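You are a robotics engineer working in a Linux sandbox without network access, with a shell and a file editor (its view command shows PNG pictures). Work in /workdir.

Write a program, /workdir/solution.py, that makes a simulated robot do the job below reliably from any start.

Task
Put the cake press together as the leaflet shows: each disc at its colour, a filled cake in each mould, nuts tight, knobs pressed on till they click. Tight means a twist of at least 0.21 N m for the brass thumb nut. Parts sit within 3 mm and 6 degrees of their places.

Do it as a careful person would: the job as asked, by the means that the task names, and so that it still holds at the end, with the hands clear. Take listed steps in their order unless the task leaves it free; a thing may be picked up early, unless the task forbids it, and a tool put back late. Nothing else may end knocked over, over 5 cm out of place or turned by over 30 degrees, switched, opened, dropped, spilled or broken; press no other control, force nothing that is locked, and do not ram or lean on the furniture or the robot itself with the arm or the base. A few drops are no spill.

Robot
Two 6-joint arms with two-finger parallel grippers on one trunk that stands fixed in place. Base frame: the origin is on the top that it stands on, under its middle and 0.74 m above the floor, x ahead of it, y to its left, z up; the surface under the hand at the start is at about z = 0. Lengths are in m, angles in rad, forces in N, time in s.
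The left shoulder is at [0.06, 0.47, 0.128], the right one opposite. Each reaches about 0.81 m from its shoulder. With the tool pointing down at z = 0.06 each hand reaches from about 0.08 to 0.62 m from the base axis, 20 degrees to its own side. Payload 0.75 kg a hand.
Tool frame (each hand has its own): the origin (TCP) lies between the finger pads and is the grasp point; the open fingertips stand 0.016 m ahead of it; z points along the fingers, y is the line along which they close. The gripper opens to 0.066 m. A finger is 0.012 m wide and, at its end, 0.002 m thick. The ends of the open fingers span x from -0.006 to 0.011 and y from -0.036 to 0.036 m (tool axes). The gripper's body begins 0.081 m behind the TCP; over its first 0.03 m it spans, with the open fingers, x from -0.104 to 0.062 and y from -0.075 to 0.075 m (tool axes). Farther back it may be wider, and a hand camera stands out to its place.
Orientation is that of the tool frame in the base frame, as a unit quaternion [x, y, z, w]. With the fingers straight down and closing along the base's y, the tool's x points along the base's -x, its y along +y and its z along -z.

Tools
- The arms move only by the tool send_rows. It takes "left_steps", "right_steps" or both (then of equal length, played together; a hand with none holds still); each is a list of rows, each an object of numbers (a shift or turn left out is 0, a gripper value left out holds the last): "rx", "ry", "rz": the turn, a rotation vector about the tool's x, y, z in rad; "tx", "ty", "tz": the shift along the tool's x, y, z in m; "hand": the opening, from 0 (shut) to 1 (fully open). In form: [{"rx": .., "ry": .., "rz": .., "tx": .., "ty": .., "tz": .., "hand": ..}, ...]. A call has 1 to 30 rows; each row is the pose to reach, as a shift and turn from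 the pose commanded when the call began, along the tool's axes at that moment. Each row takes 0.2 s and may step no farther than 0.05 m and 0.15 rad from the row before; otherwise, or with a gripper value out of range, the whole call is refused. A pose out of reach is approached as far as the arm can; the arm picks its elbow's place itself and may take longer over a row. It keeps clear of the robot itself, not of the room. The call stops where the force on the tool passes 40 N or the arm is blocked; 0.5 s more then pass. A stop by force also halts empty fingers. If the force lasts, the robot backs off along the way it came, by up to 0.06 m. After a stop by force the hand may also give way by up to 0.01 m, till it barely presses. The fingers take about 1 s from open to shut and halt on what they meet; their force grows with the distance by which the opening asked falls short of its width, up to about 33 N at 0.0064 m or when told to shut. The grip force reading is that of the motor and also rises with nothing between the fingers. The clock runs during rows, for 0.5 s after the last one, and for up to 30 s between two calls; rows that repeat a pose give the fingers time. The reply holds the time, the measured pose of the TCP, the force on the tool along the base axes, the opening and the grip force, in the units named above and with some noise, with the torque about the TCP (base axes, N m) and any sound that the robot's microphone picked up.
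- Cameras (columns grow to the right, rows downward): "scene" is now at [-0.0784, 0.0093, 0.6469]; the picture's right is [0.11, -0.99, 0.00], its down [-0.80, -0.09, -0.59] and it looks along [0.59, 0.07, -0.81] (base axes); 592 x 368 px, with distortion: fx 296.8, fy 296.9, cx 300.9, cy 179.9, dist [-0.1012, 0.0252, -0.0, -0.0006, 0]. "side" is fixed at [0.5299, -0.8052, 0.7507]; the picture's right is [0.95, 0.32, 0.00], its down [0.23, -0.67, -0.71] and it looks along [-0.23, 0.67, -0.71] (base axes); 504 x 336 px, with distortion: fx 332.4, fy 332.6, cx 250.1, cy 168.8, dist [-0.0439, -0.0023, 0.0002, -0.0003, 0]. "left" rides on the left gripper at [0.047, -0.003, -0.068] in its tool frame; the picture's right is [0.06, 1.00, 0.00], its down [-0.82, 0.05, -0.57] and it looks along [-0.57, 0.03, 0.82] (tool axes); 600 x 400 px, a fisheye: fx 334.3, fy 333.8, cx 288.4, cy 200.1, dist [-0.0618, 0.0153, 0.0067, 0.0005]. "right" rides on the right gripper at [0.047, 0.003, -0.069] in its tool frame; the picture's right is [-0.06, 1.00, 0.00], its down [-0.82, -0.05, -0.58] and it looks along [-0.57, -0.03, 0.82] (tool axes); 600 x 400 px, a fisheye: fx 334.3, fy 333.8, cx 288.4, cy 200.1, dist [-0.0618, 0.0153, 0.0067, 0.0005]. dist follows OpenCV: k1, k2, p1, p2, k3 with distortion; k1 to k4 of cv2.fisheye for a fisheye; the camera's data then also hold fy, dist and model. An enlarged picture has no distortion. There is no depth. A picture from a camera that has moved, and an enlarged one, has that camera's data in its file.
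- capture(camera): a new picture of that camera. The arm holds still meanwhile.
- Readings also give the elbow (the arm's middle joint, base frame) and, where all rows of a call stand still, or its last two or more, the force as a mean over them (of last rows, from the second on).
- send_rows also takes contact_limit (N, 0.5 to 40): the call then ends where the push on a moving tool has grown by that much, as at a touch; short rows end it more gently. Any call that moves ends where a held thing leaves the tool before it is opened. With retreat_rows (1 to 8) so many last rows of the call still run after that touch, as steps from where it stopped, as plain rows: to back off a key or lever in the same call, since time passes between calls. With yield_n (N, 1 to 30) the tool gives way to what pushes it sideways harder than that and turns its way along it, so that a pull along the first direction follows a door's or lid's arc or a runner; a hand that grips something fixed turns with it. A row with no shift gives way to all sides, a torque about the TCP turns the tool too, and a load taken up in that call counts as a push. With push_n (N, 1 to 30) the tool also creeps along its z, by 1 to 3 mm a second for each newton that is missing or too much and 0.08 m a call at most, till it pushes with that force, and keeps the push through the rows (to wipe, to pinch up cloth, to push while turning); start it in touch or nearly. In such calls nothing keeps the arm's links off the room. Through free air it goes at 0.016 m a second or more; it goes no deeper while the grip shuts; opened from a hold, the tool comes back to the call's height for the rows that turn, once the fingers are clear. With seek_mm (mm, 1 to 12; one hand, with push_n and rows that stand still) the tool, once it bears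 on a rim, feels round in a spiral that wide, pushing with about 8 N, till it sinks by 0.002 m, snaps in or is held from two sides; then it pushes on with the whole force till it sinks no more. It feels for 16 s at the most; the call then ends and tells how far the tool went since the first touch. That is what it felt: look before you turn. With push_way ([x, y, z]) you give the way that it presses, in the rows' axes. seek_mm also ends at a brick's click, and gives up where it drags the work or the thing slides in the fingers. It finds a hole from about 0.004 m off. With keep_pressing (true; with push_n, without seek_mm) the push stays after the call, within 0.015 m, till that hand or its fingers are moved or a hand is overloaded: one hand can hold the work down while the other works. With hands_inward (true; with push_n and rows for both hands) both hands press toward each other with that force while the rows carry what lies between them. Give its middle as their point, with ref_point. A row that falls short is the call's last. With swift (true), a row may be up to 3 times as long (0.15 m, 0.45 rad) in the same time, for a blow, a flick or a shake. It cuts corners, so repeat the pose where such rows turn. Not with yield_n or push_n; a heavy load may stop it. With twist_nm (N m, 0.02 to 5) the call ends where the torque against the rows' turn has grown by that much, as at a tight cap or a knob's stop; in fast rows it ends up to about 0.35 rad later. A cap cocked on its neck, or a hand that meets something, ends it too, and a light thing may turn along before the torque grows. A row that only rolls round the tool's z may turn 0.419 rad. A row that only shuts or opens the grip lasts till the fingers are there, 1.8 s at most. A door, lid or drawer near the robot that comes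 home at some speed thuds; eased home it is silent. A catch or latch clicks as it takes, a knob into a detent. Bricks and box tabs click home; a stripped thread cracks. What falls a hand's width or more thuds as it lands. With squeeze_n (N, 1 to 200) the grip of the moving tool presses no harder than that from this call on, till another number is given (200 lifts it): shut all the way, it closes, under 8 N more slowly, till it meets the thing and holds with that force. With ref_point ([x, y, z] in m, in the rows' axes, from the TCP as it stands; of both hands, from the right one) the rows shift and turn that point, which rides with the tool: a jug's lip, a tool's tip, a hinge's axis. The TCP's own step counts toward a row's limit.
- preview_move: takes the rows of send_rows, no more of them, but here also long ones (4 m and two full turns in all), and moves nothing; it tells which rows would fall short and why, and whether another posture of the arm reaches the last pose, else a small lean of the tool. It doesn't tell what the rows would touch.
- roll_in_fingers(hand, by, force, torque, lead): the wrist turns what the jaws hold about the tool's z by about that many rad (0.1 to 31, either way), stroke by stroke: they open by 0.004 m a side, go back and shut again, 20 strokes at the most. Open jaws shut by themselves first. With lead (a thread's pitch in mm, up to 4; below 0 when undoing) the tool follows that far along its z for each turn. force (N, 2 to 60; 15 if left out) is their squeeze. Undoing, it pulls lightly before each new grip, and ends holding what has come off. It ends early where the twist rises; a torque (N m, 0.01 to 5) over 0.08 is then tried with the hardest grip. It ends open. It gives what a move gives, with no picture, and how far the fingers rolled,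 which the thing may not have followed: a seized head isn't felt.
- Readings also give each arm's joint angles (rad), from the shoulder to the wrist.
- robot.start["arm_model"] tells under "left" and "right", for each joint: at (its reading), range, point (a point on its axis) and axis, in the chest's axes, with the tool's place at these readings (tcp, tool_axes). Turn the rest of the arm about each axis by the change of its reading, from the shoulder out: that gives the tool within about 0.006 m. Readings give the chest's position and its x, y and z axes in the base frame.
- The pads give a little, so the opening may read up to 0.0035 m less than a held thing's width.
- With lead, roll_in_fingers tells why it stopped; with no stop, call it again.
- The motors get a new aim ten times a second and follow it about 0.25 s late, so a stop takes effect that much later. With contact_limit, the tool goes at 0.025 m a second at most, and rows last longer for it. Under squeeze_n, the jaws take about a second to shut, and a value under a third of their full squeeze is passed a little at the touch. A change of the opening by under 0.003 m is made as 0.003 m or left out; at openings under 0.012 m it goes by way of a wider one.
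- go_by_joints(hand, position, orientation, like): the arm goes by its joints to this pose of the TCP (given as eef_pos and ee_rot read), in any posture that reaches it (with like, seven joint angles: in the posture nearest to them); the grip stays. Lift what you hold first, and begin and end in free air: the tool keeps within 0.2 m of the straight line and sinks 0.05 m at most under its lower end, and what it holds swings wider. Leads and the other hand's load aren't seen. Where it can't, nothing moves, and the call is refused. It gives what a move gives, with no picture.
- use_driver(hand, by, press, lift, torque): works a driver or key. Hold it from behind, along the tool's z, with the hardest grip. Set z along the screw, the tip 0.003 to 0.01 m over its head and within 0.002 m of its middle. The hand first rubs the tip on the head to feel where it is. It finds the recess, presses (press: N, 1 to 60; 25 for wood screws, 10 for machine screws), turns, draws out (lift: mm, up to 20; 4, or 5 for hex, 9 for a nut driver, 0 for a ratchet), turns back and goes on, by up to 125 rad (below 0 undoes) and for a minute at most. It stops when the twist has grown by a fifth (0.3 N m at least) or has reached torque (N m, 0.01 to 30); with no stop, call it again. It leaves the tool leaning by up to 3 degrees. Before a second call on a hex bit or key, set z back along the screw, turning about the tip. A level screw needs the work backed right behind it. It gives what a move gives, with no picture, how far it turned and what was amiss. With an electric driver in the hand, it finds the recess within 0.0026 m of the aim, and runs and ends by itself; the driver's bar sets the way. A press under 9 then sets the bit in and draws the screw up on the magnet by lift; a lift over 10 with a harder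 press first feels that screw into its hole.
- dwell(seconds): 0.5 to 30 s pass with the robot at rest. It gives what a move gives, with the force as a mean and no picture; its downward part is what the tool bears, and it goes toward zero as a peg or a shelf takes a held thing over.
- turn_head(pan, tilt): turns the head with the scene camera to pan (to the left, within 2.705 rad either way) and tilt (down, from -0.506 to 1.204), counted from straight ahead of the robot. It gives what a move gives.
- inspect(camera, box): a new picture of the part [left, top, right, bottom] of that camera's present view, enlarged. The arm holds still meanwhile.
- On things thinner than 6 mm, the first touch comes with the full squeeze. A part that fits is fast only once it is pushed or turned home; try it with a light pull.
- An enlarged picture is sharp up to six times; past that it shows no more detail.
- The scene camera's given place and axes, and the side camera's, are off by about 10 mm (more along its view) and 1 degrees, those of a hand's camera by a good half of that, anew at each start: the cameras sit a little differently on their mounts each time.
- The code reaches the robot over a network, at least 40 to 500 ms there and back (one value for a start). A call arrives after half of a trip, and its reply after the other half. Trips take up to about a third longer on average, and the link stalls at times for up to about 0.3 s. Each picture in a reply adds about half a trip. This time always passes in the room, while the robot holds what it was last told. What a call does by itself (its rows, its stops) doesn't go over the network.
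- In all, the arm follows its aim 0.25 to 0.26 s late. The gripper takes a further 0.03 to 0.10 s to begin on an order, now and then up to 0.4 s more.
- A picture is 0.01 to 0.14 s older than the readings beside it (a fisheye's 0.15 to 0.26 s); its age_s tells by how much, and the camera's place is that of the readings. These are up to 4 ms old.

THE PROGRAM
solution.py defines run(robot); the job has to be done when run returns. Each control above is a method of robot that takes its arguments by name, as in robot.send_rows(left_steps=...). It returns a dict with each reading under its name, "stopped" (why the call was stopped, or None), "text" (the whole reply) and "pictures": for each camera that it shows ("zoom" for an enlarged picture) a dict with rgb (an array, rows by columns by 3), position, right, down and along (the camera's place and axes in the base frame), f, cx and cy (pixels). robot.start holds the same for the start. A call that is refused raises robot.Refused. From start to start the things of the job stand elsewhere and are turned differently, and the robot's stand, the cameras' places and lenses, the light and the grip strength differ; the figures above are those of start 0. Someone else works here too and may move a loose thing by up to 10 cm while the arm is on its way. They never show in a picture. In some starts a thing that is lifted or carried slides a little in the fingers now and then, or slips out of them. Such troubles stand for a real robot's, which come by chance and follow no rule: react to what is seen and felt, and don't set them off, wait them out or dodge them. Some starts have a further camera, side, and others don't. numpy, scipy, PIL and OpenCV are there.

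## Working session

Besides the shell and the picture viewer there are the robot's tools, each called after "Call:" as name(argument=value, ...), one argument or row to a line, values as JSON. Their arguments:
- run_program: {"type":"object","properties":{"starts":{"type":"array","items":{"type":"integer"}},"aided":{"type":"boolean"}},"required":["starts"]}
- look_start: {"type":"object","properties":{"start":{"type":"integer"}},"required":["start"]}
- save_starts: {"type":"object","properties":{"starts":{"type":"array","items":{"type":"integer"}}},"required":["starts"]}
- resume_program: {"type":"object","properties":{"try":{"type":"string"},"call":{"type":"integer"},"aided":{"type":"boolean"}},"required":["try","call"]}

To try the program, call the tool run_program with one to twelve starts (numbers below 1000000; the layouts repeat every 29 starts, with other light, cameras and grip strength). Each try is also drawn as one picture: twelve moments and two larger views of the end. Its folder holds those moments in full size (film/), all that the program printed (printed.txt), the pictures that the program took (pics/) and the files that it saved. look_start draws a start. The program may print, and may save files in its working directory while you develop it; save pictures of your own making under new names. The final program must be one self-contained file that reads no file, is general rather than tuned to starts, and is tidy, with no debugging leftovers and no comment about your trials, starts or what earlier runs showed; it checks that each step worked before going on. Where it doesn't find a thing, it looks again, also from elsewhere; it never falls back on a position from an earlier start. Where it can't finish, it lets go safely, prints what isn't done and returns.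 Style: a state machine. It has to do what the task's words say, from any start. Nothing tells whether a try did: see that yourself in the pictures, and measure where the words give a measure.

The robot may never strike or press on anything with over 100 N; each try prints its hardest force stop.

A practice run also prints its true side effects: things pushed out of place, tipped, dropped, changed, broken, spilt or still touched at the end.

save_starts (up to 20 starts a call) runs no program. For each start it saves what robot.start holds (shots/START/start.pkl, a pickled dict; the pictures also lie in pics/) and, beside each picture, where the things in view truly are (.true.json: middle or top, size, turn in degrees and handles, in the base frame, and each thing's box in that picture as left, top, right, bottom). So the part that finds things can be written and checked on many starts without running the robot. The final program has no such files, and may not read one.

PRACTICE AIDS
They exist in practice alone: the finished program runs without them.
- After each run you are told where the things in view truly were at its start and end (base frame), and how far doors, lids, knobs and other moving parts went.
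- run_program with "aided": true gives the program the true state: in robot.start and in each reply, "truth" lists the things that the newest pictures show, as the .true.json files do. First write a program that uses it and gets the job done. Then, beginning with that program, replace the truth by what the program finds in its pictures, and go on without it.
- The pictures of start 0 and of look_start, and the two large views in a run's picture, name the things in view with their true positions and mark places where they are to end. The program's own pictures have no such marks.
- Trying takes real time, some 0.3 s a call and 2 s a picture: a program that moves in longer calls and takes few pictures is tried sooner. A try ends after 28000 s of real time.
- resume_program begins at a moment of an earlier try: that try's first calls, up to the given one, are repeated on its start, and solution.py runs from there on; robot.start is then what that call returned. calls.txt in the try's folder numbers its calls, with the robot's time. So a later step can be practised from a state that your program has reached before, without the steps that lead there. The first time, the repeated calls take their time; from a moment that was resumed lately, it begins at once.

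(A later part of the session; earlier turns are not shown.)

```bash
cd /workdir; sed -n 1,290p src/70_machine.py
```

```text
# ---------------------------------------------------------------------------
# The state machine
# ---------------------------------------------------------------------------

State = Enum("State", "CLEAR_VIEW SURVEY CALIBRATE SEARCH CHOOSE APPROACH GRASP BRACE_ROD CARRY ALIGN LOWER RELEASE "
                      "VERIFY VIEW_CAKE VERIFY_CAKE LEVEL_CAKE CENTRE_CAKE SCREW TIGHTEN PRESS CENTRE_KNOB "
                      "ACCEPT INSPECT RECOVER GIVE_UP DONE")

HEAD_TILT = 1.09
# Where a hand looks at the plate from to learn its geometry: x, y to its own side, z, pitch, roll.
LOOKOUTS = ((0.28, 0.36, 0.26, 0.0, 0.0), (0.43, 0.30, 0.21, 0.0, 0.25), (0.45, 0.14, 0.20, 0.2, 0.0),
            (0.30, 0.17, 0.27, 0.3, -0.25), (0.14, 0.24, 0.20, 0.0, 0.2), (0.16, 0.06, 0.23, 0.2, -0.2),
            (0.20, -0.03, 0.19, 0.0, 0.0))
JOBS = [(kind, index) for kind in KINDS for index in range(len(kind.places))]
PATIENCE = 8            # setbacks with one part before giving up
NUDGES = 5              # tries to centre a part that has play
CENTRED = 0.0018
PITCH = 0.00125
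WRIST_FRICTION = 0.06   # N m of the torque reading that do not reach the nut
TIGHT = 0.21
AIMED_TORQUE = 0.27


def park_pose(arm):
    return pose(DOWNWARD, (0.28, 0.5 * arm.side, 0.288))


class Assembly:
    """Each state is the method of its name, and returns the next state."""

    def __init__(self, robot):
        self.robot = robot
        self.bench = Bench(robot)
        self.arms = [Arm(robot, hand) for hand in SHOULDERS]
        self.arm = None        # the arm at work; the other one is parked, or braces a rod
        self.job = None        # the kind of part and the index of the place that is being filled
        self.transfer = None
        self.stance = None
        self.grasped = None    # the held part as it sat when the fingers closed
        self.brace = None
        self.tight = False
        self.setbacks = Counter()   # for each job
        self.failures = Counter()   # for each grip, in the present job
        self.nudges = 0
        self.state = State.CLEAR_VIEW

    def step(self):
        try:
            self.state = getattr(self, self.state.name.lower())()
        except (Setback, self.robot.Refused) as trouble:
            print(f"Setback in {self.state.name}: {trouble}")
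            self.setbacks[self.job] += 1
            if self.transfer:
                self.failures[self.transfer.lean, self.transfer.pick.arm] += 1
            self.state = State.RECOVER if self.setbacks[self.job] < PATIENCE + 3 else State.GIVE_UP

    # -- Helpers -------------------------------------------------------------

    @property
    def fastened(self):
        return self.arm.clicked if self.job[0] is KNOB else self.tight

    def travel(self, arm, goal):
        hands = [Thing(GRIPPER, other.tool) for other in self.arms if other is not arm]
        arm.relax()
        arm.follow(plan_way(arm, goal, self.bench.things + hands))

    def use(self, arm):
        """Parks the arm at work, unless it is this one."""
        if self.arm not in (arm, None):
            self.travel(self.arm, park_pose(self.arm))
        self.arm = arm

    def lookouts(self):
        """Takes the arm at work round the plate, and yields a picture from each side."""
        arm = self.arm
        for x, y, z, pitch, roll in LOOKOUTS:
            place = np.array([x, y * arm.side, z])
            way = self.bench.plate.place - place
            turn = Rotation.from_euler("ZYX", (np.arctan2(way[1], way[0]), pitch, roll * arm.side))
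            self.travel(arm, pose(turn.as_matrix() @ DOWNWARD, place))
            yield arm.look()

    def find_part(self):
        """Measures the part that is to be taken and moves the stance with it. Tells whether it rests as thought."""
        part, long = self.transfer.part, self.transfer.part.kind is BAR
        view, others = self.arm.look(), self.bench.all_but(part)
        trials = twists(x=span(0.008, 0.001), y=span(0.008, 0.001), rz=span(8 * DEG * part.on_side, 4 * DEG))
        if long:
            trials = twists(x=span(0.008, 0.001), y=span(0.12, 0.002), rz=span(3 * DEG, DEG))
        seen = measure(part, view, (0.01, 0.01 + 0.1 * long, 0.0005, 0, 0, 0.1 * (long or part.on_side)), others,
                       rotation(yaw_of(part.frame) * UP), trials=trials, tries=3)
        if seen.match < SURE and part.kind.rests:
            turned = best_rest(part, view, others)
            if turned.match > max(seen.match + 0.08, 0.5) and turned.frame[:3, 2] @ part.frame[:3, 2] < 0.98:
                part.frame = turned.frame
                return False
        if seen.match < 0.4 or length(seen.place - part.place) > 0.015:
            self.bench.loose.remove(part)
            raise Setback(f"the {part.kind.name} is not where it was")
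        self.stance = replace(self.stance, way=seen.frame @ inverse(part.frame) @ self.stance.way)
        part.frame = seen.frame
        return True

    def find_held(self, view):
        """Measures how the part sits in the fingers."""
        arm, kind, tool = self.arm, self.arm.held.kind, self.arm.tool
        if not arm.grips(kind.width):
            raise Setback(f"the {kind.name} has slipped out of the fingers")
        part = part_in_fingers(self.grasped.moved(tool), view, tool)
        if part.match > 0.4:
            arm.held = part.moved(inverse(tool))
        elif self.transfer.final:
            raise Setback(f"the {kind.name} is not in the fingers as it was")

    def tool_over(self, seat, height):
        """The tool's pose that holds the part at a height over its seat, turned as it is to rest there."""
        yaw = yaw_of(inverse(seat) @ self.arm.tool @ self.arm.held.frame)
        if self.arm.held.kind is BAR:
            yaw = np.pi * round(yaw / np.pi)
        return shifted(seat, height * UP) @ upright(0, 0, 0, yaw) @ inverse(self.arm.held.frame)

    def receiver(self):
        """The seated part that the held one has to go onto, if there is one."""
        kind, index = self.job
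        below = {MOULD: DISC, CAKE: MOULD, PLUNGER: MOULD}.get(kind)
        return self.bench.seated.get((below, index)) if self.transfer.final else None

    def find_receiver(self, view):
        receiver = self.receiver()
        if receiver:
            others = self.bench.fixtures + ([self.arm.held.moved(self.arm.tool)] if self.arm.held else [])
            seen = measure(receiver, view, (0.001, 0.001, 0, 0, 0, 0), others,
                           trials=twists(x=span(0.002, 0.0005), y=span(0.002, 0.0005)))
            if seen.match > 0.6 and length(seen.place[:2] - self.transfer.goal[:2, 3]) < 0.003:
                receiver.frame = seen.frame

    def aim_point(self):
        """Where the held part has to go."""
        goal, receiver = self.transfer.goal.copy(), self.receiver()
        if receiver:
            goal[:2, 3] = receiver.place[:2]
        if self.brace:
            clamp = self.brace.arm.tool
            goal[:3, 3] = apply(clamp, apply(inverse(clamp), goal[:3, 3]) * (1, 0, 1))
        return goal

    def fingertips_at(self, place):
        """The tool's pose, turned as in the present stance, that has the fingertips at a place."""
        return pose(self.stance.tool[:3, :3], place) @ pose(place=-TIP_MIDDLE)

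    def hand_over(self):
        """Notes that the held part now rests where it is."""
        part = self.transfer.part = replace(self.arm.held.moved(self.arm.tool), shape=self.arm.held.kind.shape)
        self.bench.loose.append(part)
        self.arm.held = None

    def regrip_nut(self, forward=0.0):
        """Lets go of the nut, rolls the wrist back and centres on it. Returns its height over its seat."""
        arm, nut, seat = self.arm, self.transfer.part, self.transfer.goal
        arm.open(NUT.width + 0.01)
        arm.roll(arm.limits[0, 5] + 0.03 - arm.joints[5], 0.4)
        nut.frame = upright(*seat[:2, 3], nut.place[2])
        seen = measure(nut, arm.look(), (0.001, 0.001, 0.01, 0, 0, 0), trials=twists(z=span(0.005, 0.0005)))
        if seen.match < 0.35:
            raise Setback("the nut does not sit straight on its stud")
        nut.frame = seen.frame
        arm.settle(upright(*nut.place, yaw_of(arm.tool) + np.pi) @ upright(forward, 0) @ grip_on(NUT, 0), 0.8 * MM, 3)
        return nut.place[2] - seat[2, 3]

    def withdraw_brace(self):
        if self.brace:
            arm = self.brace.arm
            arm.open(self.brace.opening)
            self.travel(self.arm, park_pose(self.arm))
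            arm.relax()
            if length(difference(arm.tool, self.brace.tool)[:3]) < 0.03:
                arm.follow(arm.joints_for(self.brace.way[1:]))
            self.travel(arm, park_pose(arm))
            self.brace = None

    def find_placed(self):
        """The part that has just been set down, as the best of up to three pictures shows it."""
        arm, part, goal, final = self.arm, self.transfer.part, self.transfer.goal, self.transfer.final
        kind = part.kind
        perch = kind.perch * (final and not self.fastened)
        tilt = 0.02 * (kind in (PLUNGER, BAR))
        spread = (0.003, 0.003, 0.002 * final, tilt, tilt, 0.02 * (kind is BAR or part.on_side))
        trials = twists(x=span(0.005, 0.001), y=span(0.005, 0.001), z=span(perch / 2, 0.001))
        part.frame = pose(goal[:3, :3], (*part.place[:2], goal[2, 3] + perch / 2))
        sights = []
        while len(sights) < 3:
            if sights:
                arm.follow(climb(arm, arm.tool, arm.tool[2, 3] + 0.02))
            sights.append(measure(part, arm.look(), spread, self.bench.things, trials=trials, tries=3))
            if sights[-1].match > 0.55 and sights[-1].place[2] < goal[2, 3] + perch + 0.002:
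                return sights[-1]
        return max(sights, key=lambda seen: seen.match)

    # -- States --------------------------------------------------------------

    def clear_view(self):
        for arm in self.arms:
            arm.read(self.robot.go_by_joints(hand=arm.hand, position=park_pose(arm)[:3, 3].tolist(),
                                             orientation=[0, 1, 0, 0]))
        self.robot.turn_head(pan=0.0, tilt=HEAD_TILT)
        return State.SURVEY

    def survey(self):
        bench = self.bench
        first = bench.plate is None
        self.use(None)
        plan = bench.overview()
        bench.loose = [part for part in bench.loose if bench.on_plate(part) or bench.confirms(plan, part)]
        if first:
            bench.read_marks(plan)
            bench.find_leaflet(plan)
        bench.take_stock(plan)
        if first:
            bench.find_tray()
        return State.CALIBRATE

    def calibrate(self):
        for arm in self.arms[::-1]:
            if len(arm.geometry.sightings) >= 5:
                continue
            self.use(arm)
            pictures = []
            for opening in (0.02, FULL_OPENING):
                arm.open(opening)
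                pictures.append((arm.capture(), arm.opening))
            arm.geometry.learn_mount(pictures)
            for view in self.lookouts():
                limit = (9 if len(arm.geometry.sightings) < 1 else 3) * DEG
                trials = twists(rx=span(limit, 0.5 * DEG), ry=span(limit, 0.5 * DEG),
                                rz=span(limit / 2, 1.5 * DEG), z=span(limit / 12, 0.012))
                landmarks = [self.bench.plate, *self.bench.loose]
                motion, match, covariance = register(landmarks, view, view.camera, [0.02] * 3 + [0.1] * 3,
                                                     self.bench.things, trials, 3, 3)
                if match > 0.5:
                    arm.geometry.learn(arm.readings, inverse(motion) @ view.camera, covariance)
            if len(arm.geometry.sightings) < 5:
                raise Setback(f"the {arm.hand} hand's camera did not make out the table")
        return State.SEARCH

    def search(self):
        """Looks with the hands for whatever the head has not found."""
        for arm in self.arms:
            if not self.bench.complete:
                self.use(arm)
                for view in itertools.chain([arm.look()], self.lookouts()):
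                    self.bench.take_stock(from_above([view]))
                    if self.bench.complete:
                        break
        return State.CHOOSE

    def choose(self):
        bench = self.bench
        jobs = [job for job in JOBS if job not in bench.seated]
        if not jobs:
            return State.INSPECT
        kind, index = self.job = jobs[0]
        if self.setbacks[self.job] >= PATIENCE:
            return State.GIVE_UP
        parts = [part for part in bench.loose if part.kind is kind]
        if kind is DISC:
            parts = [part for part in parts
                     if np.argmin([hue_gap(part.colour, mark) for mark in bench.marks]) == index]
        if kind is CAKE and self.transfer and self.transfer.part in parts and bench.on_plate(self.transfer.part):
            return State.VIEW_CAKE
        self.transfer = parts and plan_transfer(self.arms, bench, parts, index, self.failures)
        if not self.transfer:
            raise Setback(f"no {kind.name} can be taken")
        return State.APPROACH

    def approach(self):
        self.stance = self.transfer.pick
        self.use(self.stance.arm)
        self.arm.open(self.stance.opening)
        self.travel(self.arm, self.stance.gate)
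        if self.transfer.final and perched(self.transfer.part, self.transfer.goal):
            return State.VERIFY
        if self.find_part():
            self.arm.settle(shifted(self.stance.gate, (0.005 - HOVER) * UP), 1.2 * MM)
            if self.find_part():
                return State.GRASP
        self.setbacks[self.job] += 1
        return State.CHOOSE
```

```bash
cd /workdir; sed -n 291,560p src/70_machine.py
```

```text
    def grasp(self):
        arm, part = self.arm, self.transfer.part
        arm.settle(self.stance.tool, 0.8 * MM)
        arm.shut(part.kind.squeeze)
        if not arm.grips(part.kind.width):
            raise Setback(f"the fingers missed the {part.kind.name}")
        self.bench.loose.remove(part)
        if part.kind is CAKE:
            part = replace(part, shape=HELD_CAKE, frame=upright(*part.place, yaw_of(arm.tool)))
        arm.held = self.grasped = part.moved(inverse(arm.tool))
        arm.held.frame[1, 3] = 0
        arm.move_straight(shifted(arm.tool, 0.015 * UP))
        return State.BRACE_ROD if self.transfer.brace else State.CARRY

    def brace_rod(self):
        """The other hand clamps the rod and rests on the bar, so that the push on the knob stays off the cake."""
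        self.travel(self.arm, park_pose(self.arm))
        stance = self.brace = self.transfer.brace
        arm = stance.arm
        arm.open(stance.opening)
        self.travel(arm, stance.gate)
        arm.move_straight(stance.way[1])
        arm.settle(stance.tool, 0.6 * MM)
        arm.sink_till_touch(0.008)
        arm.shut(200)
        if not arm.grips(PLUNGER.width):
            raise Setback("the fingers missed the plunger's rod")
        return State.CARRY if self.arm.held else State.APPROACH

    def carry(self):
        arm, transfer = self.arm, self.transfer
        self.find_held(arm.look())
        stance = place_stance(arm, arm.held.kind, transfer.goal, transfer.final, inverse(arm.held.frame),
                              with_brace(self.bench.things, transfer.brace))
        if stance is None:
            raise Setback(f"the {arm.held.kind.name} cannot be set down as it is held")
        self.stance = stance
        self.travel(arm, stance.gate)
        return State.ALIGN

    def align(self):
        arm, kind, final = self.arm, self.arm.held.kind, self.transfer.final
        for _ in range(1 + final):
            view = arm.look()
            self.find_held(view)
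            self.find_receiver(view)
            arm.settle(self.tool_over(self.aim_point(), (kind.entry - kind.seat) * final + 0.003),
                       (0.5 if final else 2) * MM)
        return State.LOWER

    def lower(self):
        arm, kind, final = self.arm, self.arm.held.kind, self.transfer.final
        goal = self.tool_over(self.aim_point(), (kind.fall + kind.perch) * final - 0.001)
        arm.move_straight(goal)
        if arm.tool[2, 3] - goal[2, 3] > 0.003:
            arm.settle(goal, 1.5 * MM, 3)
        if arm.tool[2, 3] - goal[2, 3] > 0.004:
            raise Setback(f"the {kind.name} does not go down into its place")
        self.hand_over()
        return State.SCREW if kind is NUT and final else State.RELEASE

    def release(self):
        arm, part = self.arm, self.transfer.part
        arm.open(self.stance.opening)
        arm.follow(climb(arm, arm.tool, part.place[2] + part.kind.height + TIP + 0.015))
        if self.brace and self.fastened:
            self.brace.arm.open(self.brace.opening)
        return State.VIEW_CAKE if part.kind is CAKE and self.transfer.final else State.VERIFY

    def verify(self):
        part, seen = self.transfer.part, self.find_placed()
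        kind, error = part.kind, seen.place - self.transfer.goal[:3, 3]
        if seen.match > 0.35:
            part.frame = seen.frame
        if self.fastened:
            self.nudges += 1
            askew = kind is KNOB and seen.match > 0.5 and length(error[:2]) > CENTRED
            return State.CENTRE_KNOB if askew and self.nudges <= NUDGES else State.ACCEPT
        if seen.match <= 0.35:
            self.bench.loose.remove(part)
            raise Setback(f"the {kind.name} is not where it was put")
        if not self.transfer.final:
            return State.CHOOSE
        if length(error[:2]) > 0.005 or error[2] > kind.perch + 0.004:
            raise Setback(f"the {kind.name} does not sit in its place")
        if kind is KNOB:
            return State.PRESS if self.brace else State.BRACE_ROD
        return State.SCREW if kind is NUT else State.ACCEPT

    def view_cake(self):
        """Brings the hand that can look into the mould most steeply over it."""
        mould = self.receiver()
        stance = easiest_pick(self.arms, mould, self.bench.all_but(mould, self.transfer.part))
        if stance is None:
            raise Setback("no hand gets over the mould")
        self.stance = stance
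        self.use(stance.arm)
        self.arm.open(stance.opening)
        self.travel(self.arm, shifted(stance.gate, 0.025 * UP))
        return State.VERIFY_CAKE

    def verify_cake(self):
        cake, mould, view = self.transfer.part, self.receiver(), self.arm.look()
        before = mould.frame
        self.find_receiver(view)
        self.stance = replace(self.stance, way=mould.frame @ inverse(before) @ self.stance.way)
        seen = cake_in(mould, view)
        cake.frame = seen.frame
        error = length(seen.place - self.transfer.goal[:3, 3])
        if seen.match > 0.6 and error < CENTRED:
            return State.ACCEPT
        self.nudges += 1
        if self.nudges <= NUDGES:
            return State.LEVEL_CAKE if seen.match <= 0.6 and self.nudges % 2 else State.CENTRE_CAKE
        if seen.match > 0.5 and error < 0.003:
            return State.ACCEPT
        self.nudges = 0
        raise Setback("the cake does not lie right in its mould")

    def level_cake(self):
        """A cake that hangs askew in its mould looks off centre: the fingertips press that side down."""
        arm, cake, seat = self.arm, self.transfer.part, self.transfer.goal[:3, 3]
        top = self.fingertips_at(seat + 0.012 * unit(cake.place - seat) + (CAKE.height + 0.002) * UP)
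        arm.open(0)
        for height in (0.035, 0, 0.035):
            arm.move_straight(shifted(top, height * UP))
        return State.VIEW_CAKE

    def centre_cake(self):
        """Takes the mould, which has some play on its disc, and pushes the cake to the middle with it."""
        arm, stance, mould, seat = self.arm, self.stance, self.receiver(), self.transfer.goal[:3, 3]
        way = unit(seat - self.transfer.part.place)
        arm.settle(stance.tool, 0.8 * MM)
        arm.shut(200)
        arm.move_straight(shifted(stance.tool, 0.003 * UP))
        arm.push(arm.tool, (0.5 + self.nudges) * way)
        shift = (seat + 0.0006 * way - mould.place) * (1, 1, 0)
        mould.frame = shifted(mould.frame, shift)
        arm.settle(shifted(stance.tool, shift), 0.8 * MM, 3)
        arm.open(stance.opening)
        arm.move_straight(stance.gate)
        return State.VIEW_CAKE

    def screw(self):
        """Runs the nut down stroke by stroke till it meets the bar."""
        arm = self.arm
        height = NUT.perch if arm.grips(NUT.width) else self.regrip_nut()
        for _ in range(16):
            near = height < PITCH + 0.0006
            arm.shut(200 if near else 12)
            angle = min(arm.limits[1, 5] - 0.03 - arm.joints[5], 4.4 if near else 6)
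            reply = arm.roll(angle, 0.15 if near else 0.4, 0.8 * PITCH * angle / (2 * np.pi), twist_nm=0.07)
            if near and reply["stopped"]:
                return State.TIGHTEN
            height = self.regrip_nut()
        raise Setback("the nut does not run down")

    def tighten(self):
        """Twists on in small steps till the wrist reads enough torque, or the fingers slip round."""
        arm = self.arm
        self.regrip_nut(PAD[0])
        arm.shut(200)
        joints, torques, reached = arm.joints, [0.0, 0.0], 0.0
        while reached < AIMED_TORQUE and len(torques) < 50:
            joints[5] += 0.018
            torques.append(arm.send([arm.aim(joints, 0)] * 2)[arm.hand + "_moment"][2] - WRIST_FRICTION)
            reached = max(reached, np.mean(torques[-3:]))
        if reached < TIGHT + 0.02:
            raise Setback("the nut is not tight yet")
        self.tight = True
        return State.RELEASE

    def press(self):
        """Bears down on the knob with the fingertips, harder and harder, till it is heard to snap on."""
        arm, knob = self.arm, self.transfer.part
        top = self.fingertips_at(knob.place + KNOB.height * UP)
        arm.open(0.013)
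        arm.settle(shifted(top, 0.008 * UP), 0.6 * MM)
        arm.move_straight(shifted(top, 0.001 * UP))
        start = aim = arm.tool
        for force in range(5, 34, 2):
            if self.fastened or arm.tool[2, 3] < start[2, 3] - 0.007:
                break
            arm.push(aim, -force * UP)
            aim = shifted(aim, difference(start, arm.tool)[:3] * (1, 1, 0))
        arm.move_straight(shifted(top, 0.015 * UP))
        if not self.fastened:
            raise Setback("the knob did not click")
        return State.RELEASE

    def centre_knob(self):
        """Lifts the plunger a little by its knob and lets it down upright."""
        arm, knob, tool = self.arm, self.transfer.part, self.stance.tool
        arm.settle(shifted(tool, (knob.place - self.transfer.goal[:3, 3]) * (1, 1, 0)), 0.6 * MM)
        arm.shut(200)
        arm.settle(shifted(tool, 0.003 * UP), 0.5 * MM)
        return State.RELEASE

    def accept(self):
        self.withdraw_brace()
        self.bench.loose.remove(self.transfer.part)
        self.bench.seated[self.job] = self.transfer.part
        self.failures, self.nudges, self.tight = Counter(), 0, False
        for arm in self.arms:
            arm.clicked = False
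        return State.CHOOSE

    def inspect(self):
        """A last look at the whole press, with the hands clear."""
        self.use(None)
        plan = self.bench.overview()
        for (kind, index), part in self.bench.seated.items():
            if kind in (BAR, NUT, KNOB) and not self.bench.confirms(plan, part):
                print(f"Not confirmed by the last look: {kind.name} {index + 1}")
        return State.DONE

    def recover(self):
        """Tries again with a part that is still held, puts it back, or clears the hands for a new look."""
        arm, count = self.arm, self.setbacks[self.job]
        if arm is None:
            return State.SURVEY
        arm.relax()
        if arm.held and arm.grips(arm.held.kind.width) and not self.fastened:
            self.withdraw_brace()
            if count % 2 == 0 or count >= PATIENCE:
                self.transfer = replace(self.transfer, goal=self.transfer.part.frame, final=False, brace=None)
            return State.BRACE_ROD if self.transfer.brace else State.CARRY
        if arm.held and self.fastened:
            self.hand_over()
        arm.held = None
        if self.stance:
            arm.open(self.stance.opening)
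        self.withdraw_brace()
        return State.ACCEPT if self.job and self.fastened else State.SURVEY

    def give_up(self):
        """Sets down what is held, clears the hands and tells what is not done."""
        for arm in self.arms:
            with suppress(Setback, self.robot.Refused):
                if arm.held:
                    arm.sink_till_touch()
                    arm.open(self.stance.opening)
                    arm.held = None
        for clear in (self.withdraw_brace, partial(self.use, None)):
            with suppress(Setback, self.robot.Refused):
                clear()
        print("Not done:", ", ".join(f"{kind.name} {index + 1}" for kind, index in JOBS
                                     if (kind, index) not in self.bench.seated))
        return State.DONE


def run(robot):
    assembly = Assembly(robot)
    while assembly.state is not State.DONE:
        assembly.step()
```

```bash
cd /workdir; cat src/30_vision.py src/35_measure.py
```

```text
# ---------------------------------------------------------------------------
# Pictures, and fitting shapes to the edges in them
# ---------------------------------------------------------------------------

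class View:
    """A picture with its lens, the pose given for its camera and the best estimate of that pose."""

    def __init__(self, picture, blur=0.7):
        self.rgb = cv2.GaussianBlur(np.asarray(picture["rgb"], np.float32), (0, 0), blur)
        self.size = np.array(self.rgb.shape[1::-1])
        self.focal = np.array([picture["f"], picture.get("fy", picture["f"])])
        self.centre = np.array([picture["cx"], picture["cy"]])
        self.model = picture.get("model")
        self.dist = np.array(picture.get("dist", np.zeros(5)), float)
        axes = np.array([picture["right"], picture["down"], picture["along"]]).T
        self.given = pose(Rotation.from_matrix(axes).as_matrix(), picture["position"])
        self.camera = self.given
        self.gain = np.ones(3)
        self.blocked = np.zeros(self.rgb.shape[:2], bool)
        self._directions = {}

    def pixels(self, points):
        """Where points of the camera's frame lie in the picture."""
        x, y, z = np.moveaxis(points, -1, 0)
        k = self.dist
        if self.model == "fisheye":
            radius = np.maximum(np.hypot(x, y), 1e-12)
            angle = np.minimum(np.arctan2(radius, z), 1.5)
            scale = angle * np.polyval([k[3], k[2], k[1], k[0], 1], angle ** 2) / radius
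            x, y = x * scale, y * scale
        else:
            x, y = x / np.maximum(z, 1e-3), y / np.maximum(z, 1e-3)
            if self.model:
                square = np.minimum(x * x + y * y, 4.0)
                scale = np.polyval([k[4], k[1], k[0], 1], square)
                x, y = (x * scale + 2 * k[2] * x * y + k[3] * (square + 2 * x * x),
                        y * scale + 2 * k[3] * x * y + k[2] * (square + 2 * y * y))
        return np.stack([x, y], -1) * self.focal + self.centre

    def project(self, points):
        """Where points of the room lie in the picture."""
        return self.pixels(apply(inverse(self.camera), points))

    def rays(self, pixels):
        """The directions, in the camera's frame, in which pixels look."""
        flat = (np.asarray(pixels, float).reshape(-1, 2) - self.centre) / self.focal
        if self.model == "fisheye":
            radius = angle = length(flat)
            for _ in range(8):
                angle = radius / np.polyval([*self.dist[::-1], 1], angle ** 2)
            return np.c_[unit(flat) * np.sin(angle)[:, None], np.cos(angle)]
        if self.model:
            flat = cv2.undistortPointsIter(flat[:, None], np.eye(3), self.dist, None, None,
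                                           (cv2.TERM_CRITERIA_COUNT, 30, 0))[:, 0]
        return unit(np.c_[flat, np.ones(len(flat))])

    def on_level(self, pixels, height):
        """The points of the room at that height which the pixels show."""
        rays, eye = self.rays(pixels) @ self.camera[:3, :3].T, self.camera[:3, 3]
        return eye + rays * (height - eye[2]) / rays[:, 2:]

    def shows(self, pixels, border=3):
        """Which pixels are in the picture and not covered by the robot."""
        inside = ((pixels > border) & (pixels < self.size - 1 - border)).all(-1)
        spots = np.clip(np.round(pixels), 0, self.size - 1).astype(int)
        return inside & ~self.blocked[spots[..., 1], spots[..., 0]]

    def unshaded(self):
        """The view with nothing but its hues, so that light and shade make no edges."""
        view = copy(self)
        levels = np.log(cv2.GaussianBlur(self.rgb, (0, 0), 0.7) + 6)
        view.rgb, view._directions = 250 * (levels - levels.mean(-1, keepdims=True)), {}
        return view

    def directions(self, blur):
        if blur not in self._directions:
            field = edge_directions(self.rgb)
            field[self.blocked] = 0
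            self._directions[blur] = cv2.GaussianBlur(field, (0, 0), blur)
        return self._directions[blur]

    def edges_near(self, pixels, normals, reach):
        """For each pixel, the offset along its normal to the best edge, and that edge's weight."""
        steps = np.arange(-np.ceil(reach) - 1, np.ceil(reach) + 1.1, 0.5)
        line = pixels[:, None] + steps[:, None] * normals[:, None]
        aside = (normals[:, ::-1] * (1, -1))[:, None]
        left, middle, right = (sample(self.rgb, line + side * aside) for side in (-1, 0, 1))
        profile = (left + middle + right) / 3
        across = length(profile[:, 2:] - profile[:, :-2])
        along = length(right - left)[:, 2:-2] / 2
        before, peak, after = across[:, :-2], across[:, 1:-1], across[:, 2:]
        steps = steps[2:-2]
        is_edge = (peak >= before) & (peak > after) & (peak > 2.5) & (along < 0.6 * peak)
        merit = is_edge * np.sqrt(peak) * np.exp(-(steps / reach) ** 2)
        best = np.arange(len(pixels)), merit.argmax(1)
        bend = np.minimum(before[best] - 2 * peak[best] + after[best], -1e-6)
        offset = steps[best[1]] + np.clip(0.25 * (before[best] - after[best]) / bend, -0.5, 0.5)
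        return offset, is_edge[best] * peak[best] ** 2 / (peak[best] ** 2 + 36)


def sample(image, pixels):
    """The image's values at a two-dimensional array of pixels."""
    return cv2.remap(image, pixels.astype(np.float32), None, cv2.INTER_LINEAR)


def edge_directions(rgb, faint=4.0):
    """Cosine and sine of twice the direction across the edge at each pixel; small where faint."""
    dx = cv2.Sobel(rgb, cv2.CV_32F, 1, 0, scale=1 / 8)
    dy = cv2.Sobel(rgb, cv2.CV_32F, 0, 1, scale=1 / 8)
    xx, yy, xy = (dx * dx).sum(-1), (dy * dy).sum(-1), (dx * dy).sum(-1)
    return np.dstack([xx - yy, 2 * xy]) / (xx + yy + faint ** 2)[..., None]


class Outline:
    """The edges of a shape in one view; placing maps the unknowns to its pose before the camera."""

    def __init__(self, view, points, tangents, placing):
        self.view, self.points, self.tangents, self.placing = view, points, tangents, placing

    def thinned(self, count):
        step = max(1, len(self.points) // count)
        return Outline(self.view, self.points[::step], self.tangents[::step], self.placing)

    def pixels(self, unknowns):
        return self.view.pixels(apply(self.placing(unknowns), self.points))

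    def drawn(self, unknowns):
        """The outline's pixels and its normals there."""
        frame = self.placing(unknowns)
        pixels = self.view.pixels(apply(frame, self.points))
        ahead = self.view.pixels(apply(frame, self.points + 1e-5 * self.tangents))
        return pixels, unit(ahead - pixels)[:, ::-1] * (1, -1)

    def likeness(self, trials, blur):
        """How well the outline runs along edges of the picture, for each trial of the unknowns."""
        scores = []
        ends = np.stack([self.points, self.points + 1e-5 * self.tangents])[:, None]
        for batch in np.array_split(trials, len(trials) // 500 + 1):
            frames = np.array([self.placing(trial) for trial in batch])
            pixels, ahead = self.view.pixels(ends @ frames[:, :3, :3].transpose(0, 2, 1)
                                             + frames[:, None, :3, 3])
            x, y = np.moveaxis(ahead - pixels, -1, 0)
            cos, sin = np.moveaxis(sample(self.view.directions(blur), pixels), -1, 0)
            scores.append((((y * y - x * x) * cos - 2 * x * y * sin) / (x * x + y * y + 1e-18)).sum(1))
        return np.concatenate(scores)

    def promising(self, trials, blur, count):
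        """The trials that look most like the picture, each well apart from the better ones."""
        chosen = []
        for trial in trials[np.argsort(-self.likeness(trials, blur))[:40 * count]]:
            if len(chosen) < count and all(length(self.pixels(trial) - self.pixels(other)).mean() > 2 * blur
                                           for other in chosen):
                chosen.append(trial)
        return chosen

    def matched(self, unknowns, within=1.2):
        """Which of the outline's points have an edge of the picture at them."""
        offset, weight = self.view.edges_near(*self.drawn(unknowns), 2 * within)
        return (np.abs(offset) < within) & (weight > 0.2)


def fit(outlines, start, spread, reaches):
    """Draws the outlines onto the edges near them, searching less far in each round.

    spread holds the standard deviations of the unknowns about zero.
    Returns the unknowns and their covariance.
    """
    unknowns = np.array(start, float)
    prior = np.diag(np.asarray(spread, float) ** -2.0)
    information = prior
    outlines = [outline for outline in outlines if len(outline.points)]
    for reach in reaches if outlines else ():
        slopes, offsets, weights = [], [], []
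        for outline in outlines:
            pixels, normals = outline.drawn(unknowns)
            offset, weight = outline.view.edges_near(pixels, normals, reach)
            moved = [outline.pixels(unknowns + step) for step in 1e-6 * np.eye(len(unknowns))]
            slopes.append(((np.array(moved) - pixels) * normals).sum(-1).T / 1e-6)
            offsets.append(offset)
            weights.append(weight * outline.view.shows(pixels))
        slopes, offsets, weights = np.vstack(slopes), np.hstack(offsets), np.hstack(weights)
        step = np.zeros(len(unknowns))
        for scale in np.array([1.0, 0.6, 0.4, 0.3, 0.3]) * reach:
            trust = weights / (1 + ((offsets - slopes @ step) / scale) ** 2) ** 2
            weighted = slopes.T * trust / max(1.0, reach / 2) ** 2
            information = weighted @ slopes + prior
            step = np.linalg.solve(information, weighted @ offsets - prior @ unknowns)
        unknowns += step
    return unknowns, np.linalg.inv(information)




SURE = 0.7   # a match that leaves no doubt about what is seen


def visible_edges(thing, view, others):
    """The thing's edges, in the room's frame, that the view shows past the other things."""
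    eye = view.camera[:3, 3]
    points, tangents = thing.shape.outline(apply(inverse(thing.frame), eye))
    points, tangents = apply(thing.frame, points), tangents @ thing.frame[:3, :3].T
    seen = view.shows(view.project(points))
    for other in others:
        if other is not thing and seen.any():
            back = inverse(other.frame)
            seen[seen] = ~other.shape.hides(apply(back, eye), apply(back, points[seen]), 1.5 * MM)
    return np.hstack([points, tangents])[seen]


def span(limit, step):
    return np.arange(-round(limit / step), round(limit / step) + 1) * step


def twists(**spans):
    """All twists that combine the given values of x, y, z, rx, ry and rz."""
    values = [spans.get(name, (0,)) for name in ("x", "y", "z", "rx", "ry", "rz")]
    return np.array(list(itertools.product(*values)), float)


def register(things, view, pivot, spread, others=(), trials=None, blur=2.0, tries=1):
    """The motion that brings the things to where the view shows them.

    They may shift along and turn about the pivot's axes, each by about its spread. The fit
    begins with the trial twists that look most like the picture. Returns the motion, the
    share of the outline that the picture bears out, and the twist's covariance.
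    """
    others = [other for other in others if other not in things]
    spread = np.maximum(spread, 1e-7)
    before, back = inverse(view.camera) @ pivot, inverse(pivot)

    def motion(twist):
        return pivot @ nudged(np.eye(4), twist) @ back

    def outline_at(twist):
        moved = [thing.moved(motion(twist)) for thing in things]
        edges = np.vstack([visible_edges(thing, view, moved + others) for thing in moved])
        undo = back @ inverse(motion(twist))
        return Outline(view, apply(undo, edges[:, :3]), edges[:, 3:] @ undo[:3, :3].T,
                       lambda unknowns: before @ nudged(np.eye(4), unknowns))

    starts = [np.zeros(6)]
    if trials is not None:
        outline = outline_at(starts[0]).thinned(200)
        if len(outline.points):
            starts = outline.promising(trials, blur, tries)
    best = np.eye(4), 0.0, np.diag(spread ** 2)
    roughness = things[0].shape.roughness
    for twist in starts:
        for reaches in ((2.5 * blur, 2 * blur, 1.5 * blur, 3), (3, 2, 2, 1.5)):
            outline = outline_at(twist)
            twist, covariance = fit([outline], twist, spread, np.maximum(reaches, 1.5 * roughness ** 2))
        if len(outline.points) >= 12:
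            match = outline.matched(twist, 1.2 * roughness).sum() / (len(outline.points) + 6)
            if match > best[1]:
                best = motion(twist), match, covariance
    return best


def measure(thing, view, spread, others=(), axes=None, **search):
    """The thing where the view shows it; it turns about its own origin."""
    motion, match, _ = register([thing], view, pose(axes, thing.place), spread, others, **search)
    return replace(thing.moved(motion), match=match)


def best_rest(part, view, others):
    """The part in that of its resting poses near its place which the view bears out best."""
    x, y, _ = apply(part.frame, part.kind.middle)
    floor = max((z for z in (TRAY_FLOOR, BAR.height, DISC.seat) for other in others
                 if other.distance([x, y, z - MM]) < 0), default=0)
    shifts, sights = span(0.012, 0.002), []
    for frame in part.kind.resting_poses((x, y, floor), 20):
        guess = replace(part, frame=frame)
        trials = twists(x=shifts, y=shifts, rz=span(7 * DEG * guess.on_side, 7 * DEG))
        motion, match, _ = register([guess], view, upright(x, y), (0.01, 0.01, 0, 0, 0, 0.3 * guess.on_side),
                                    others, trials, blur=2.5, tries=1 if guess.on_side else 3)
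        sights.append(replace(guess.moved(motion), match=match))
    return max(sights, key=lambda seen: seen.match)


def part_in_fingers(part, view, tool):
    """The held part where the view shows it: as it was grasped, unless it has clearly slid or turned."""
    kind, axes = part.kind, tool[:3, :3]
    if kind is CAKE:
        return measure(part, view, (0.003, 0, 0, 0, 0, 0), axes=axes, trials=twists(x=span(0.004, 0.0005)))
    yaw = 0.02 * (kind is BAR)
    best = measure(part, view, (0.003, 0.001 * (kind is BAR), 0, 0, 0, yaw), axes=axes)
    for trials in (None, twists(x=span(0.005, 0.0005), z=span(0.008, 0.001) + 0.006)):
        slid = measure(part, view, (0.005, 0.0005, 0.005, 0.005, 0.1 * (kind is not NUT), yaw), axes=axes,
                       trials=trials, tries=3)
        if slid.match > best.match + 0.1:
            best = slid
    return best


def cake_in(mould, view):
    """The cake that lies in the mould, where the view shows it."""
    cake = Thing(SUNK_CAKE, upright(*mould.place[:2], CAKE.seat), CAKE)
    return measure(cake, view.unshaded(), (0.003, 0.003, 0, 0, 0, 0), [Thing(MOULD_MOUTH, mould.frame)],
                   trials=twists(x=span(0.004, 0.001), y=span(0.004, 0.001)))


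def colour_at(view, points):
    """The median colour at points of the room, with the table's wood as the measure."""
    pixels = view.project(np.reshape(points, (1, -1, 3)))
    return np.median(sample(view.rgb, pixels)[0], 0) * view.gain


def hue_gap(colour, other):
    """The angle between two colours, whatever their brightness."""
    return float(np.arccos(np.clip(unit(np.add(colour, 0.02)) @ unit(np.add(other, 0.02)), -1, 1)))


def colour_of(part, view):
    radius, height = (0.018, 0.012) if part.kind is BAR else part.kind.ring
    if part.fallen:
        height = part.kind.middle[2]
    return colour_at(view, apply(part.frame, Shape().circle(0.65 * radius / MM, height / MM).points))


def colour_suits(kind, colour):
    """Whether a part of this kind can have that colour."""
    bright = colour.max()
    glints = bright > 0.95
    return {DISC: bright > 0.25 and colour.min() < 0.7 * bright and hue_gap(colour, WOOD) > 0.15,
            MOULD: 0.1 < bright < 0.75 and hue_gap(colour, WOOD) < 0.25,
            CAKE: bright > 0.5 and hue_gap(colour, (0.97, 0.88, 0.57)) < 0.08,
            PLUNGER: bright > 0.65 and hue_gap(colour, (1, 0.95, 0.86)) < 0.1,
            BAR: bright > 0.35 and hue_gap(colour, (1, 0.96, 0.9)) < 0.12,
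            NUT: bright > 0.25 and hue_gap(colour, (0.8, 0.67, 0.27)) < 0.2 + 0.1 * glints
            and (glints or hue_gap(colour, WOOD) > 0.08),
            KNOB: bright < 0.45 and hue_gap(colour, (1, 0.95, 0.88)) < 0.15}[kind]


def from_above(views):
    """The table as views from one eye show it, redrawn at a millimetre a pixel."""
    eye = views[0].camera[:3, 3]
    low, high = TABLE[0] - 0.03, TABLE[1] + 0.05
    xs, ys = (np.arange(high[axis], low[axis], -MM) for axis in (0, 1))
    grid = np.dstack([*np.meshgrid(xs, ys, indexing="ij"), np.zeros((len(xs), len(ys)))])
    rgb, depth = np.zeros(grid.shape, np.float32), np.zeros(grid.shape[:2])
    for view in views:
        pixels = view.project(grid)
        inside = np.minimum(pixels, view.size - 1 - pixels).min(-1) * view.shows(pixels, 1)
        better = inside > depth
        rgb[better], depth[better] = sample(view.rgb, pixels)[better], inside[better]
    plan = View({"rgb": rgb, "f": eye[2] / MM, "position": eye,
                 "cx": (high[1] - eye[1]) / MM, "cy": (high[0] - eye[0]) / MM,
                 "right": (0, -1, 0), "down": (-1, 0, 0), "along": (0, 0, -1)}, blur=0.3)
    plan.blocked = cv2.dilate(np.uint8(depth <= 0), np.ones((5, 5))) > 0
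    colours = rgb[~plan.blocked][::17]
    warm = colours[colours[:, 0] > 1.2 * colours[:, 2] + 10]
    plan.gain = WOOD / np.median(warm if len(warm) else colours, 0)
    return plan


def ring_centres(plan, radius, height, count):
    """Where the table from above looks most like a circle of that radius and height."""
    eye = plan.camera[:3, 3]
    size = radius / MM * eye[2] / (eye[2] - height)
    x, y = np.meshgrid(*[span(size + 6, 1)] * 2)
    band = np.exp(-0.5 * ((np.hypot(x, y) - size) / 2) ** 2)
    angle = 2 * np.arctan2(y, x)
    score = sum(cv2.filter2D(plan.directions(1.0)[..., index], -1, band * wave(angle))
                for index, wave in enumerate((np.cos, np.sin)))
    rows, columns = np.nonzero((score == cv2.dilate(score, np.ones((7, 7)))) & (score > 0))
    best = np.argsort(-score[rows, columns])[:count]
    return plan.on_level(np.c_[columns[best], rows[best]], height)


def on_table(places, margin=0.0):
    places = np.asarray(places)[..., :2]
    return ((TABLE[0] + margin < places) & (places < TABLE[1] - margin)).all(-1)


def strange_spots(plan, things, count=8):
    """Where the plan shows something on the table that is neither bare wood nor one of the things."""
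    colours = unit(plan.rgb * plan.gain + 0.02)
    rows, columns = np.nonzero((colours @ unit(WOOD + 0.02) < np.cos(0.09)) & ~plan.blocked)
    points = plan.on_level(np.c_[columns, rows], 0)
    strange = on_table(points + (0.02, 0, 0), 0.04)
    for thing in things:
        back = inverse(thing.frame)
        strange[strange] = ~thing.shape.hides(apply(back, plan.camera[:3, 3]), apply(back, points[strange]), 0.004)
    cover = np.zeros(plan.blocked.shape, np.float32)
    cover[rows[strange], columns[strange]] = 1
    cover = cv2.GaussianBlur(cover, (0, 0), 10) - cv2.GaussianBlur(cover, (0, 0), 30)
    rows, columns = np.nonzero((cover == cv2.dilate(cover, np.ones((21, 21)))) & (cover > 0.2))
    best = np.argsort(-cover[rows, columns])[:count]
    return plan.on_level(np.c_[columns[best], rows[best]], 0.018)


def recognised(part, plan):
    """Whether the part's outline and colour are good enough for its kind. Notes its colour."""
    part.colour = colour_of(part, plan)
    return part.match > 0.45 and colour_suits(part.kind, part.colour)


def find_upright(plan, kind, fixtures):
    """What looks like parts of a kind that stand on the table or the tray."""
    radius, height = kind.ring
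    floor = TRAY_FLOOR if kind is CAKE else 0.0
    trials = twists(x=span(0.008, 0.002), y=span(0.008, 0.002))
    if kind is BAR:
        trials = twists(rz=span(np.pi / 2, 0.5 * DEG))
    found = []
    for x, y, _ in ring_centres(plan, radius, floor + height, 200):
        part = Thing(kind.shape, upright(x, y, floor), kind)
        known = any(other.match > SURE and other.distance(part.place + 0.006 * UP) < 0 for other in found)
        if not known and on_table(part.place) and colour_suits(kind, colour_of(part, plan)):
            part = measure(part, plan, (0.01, 0.01, 0, 0, 0, 3 * (kind is BAR)), fixtures, trials=trials, tries=3)
            if recognised(part, plan):
                found.append(part)
    return found


def find_strays(plan, kinds, things):
    """What looks like parts of these kinds, however they lie, where the known things don't explain the plan."""
    parts = [best_rest(Thing(kind.shape, upright(x, y), kind), plan, things)
             for x, y, _ in strange_spots(plan, things) for kind in kinds]
    return [part for part in parts if recognised(part, plan)]
```

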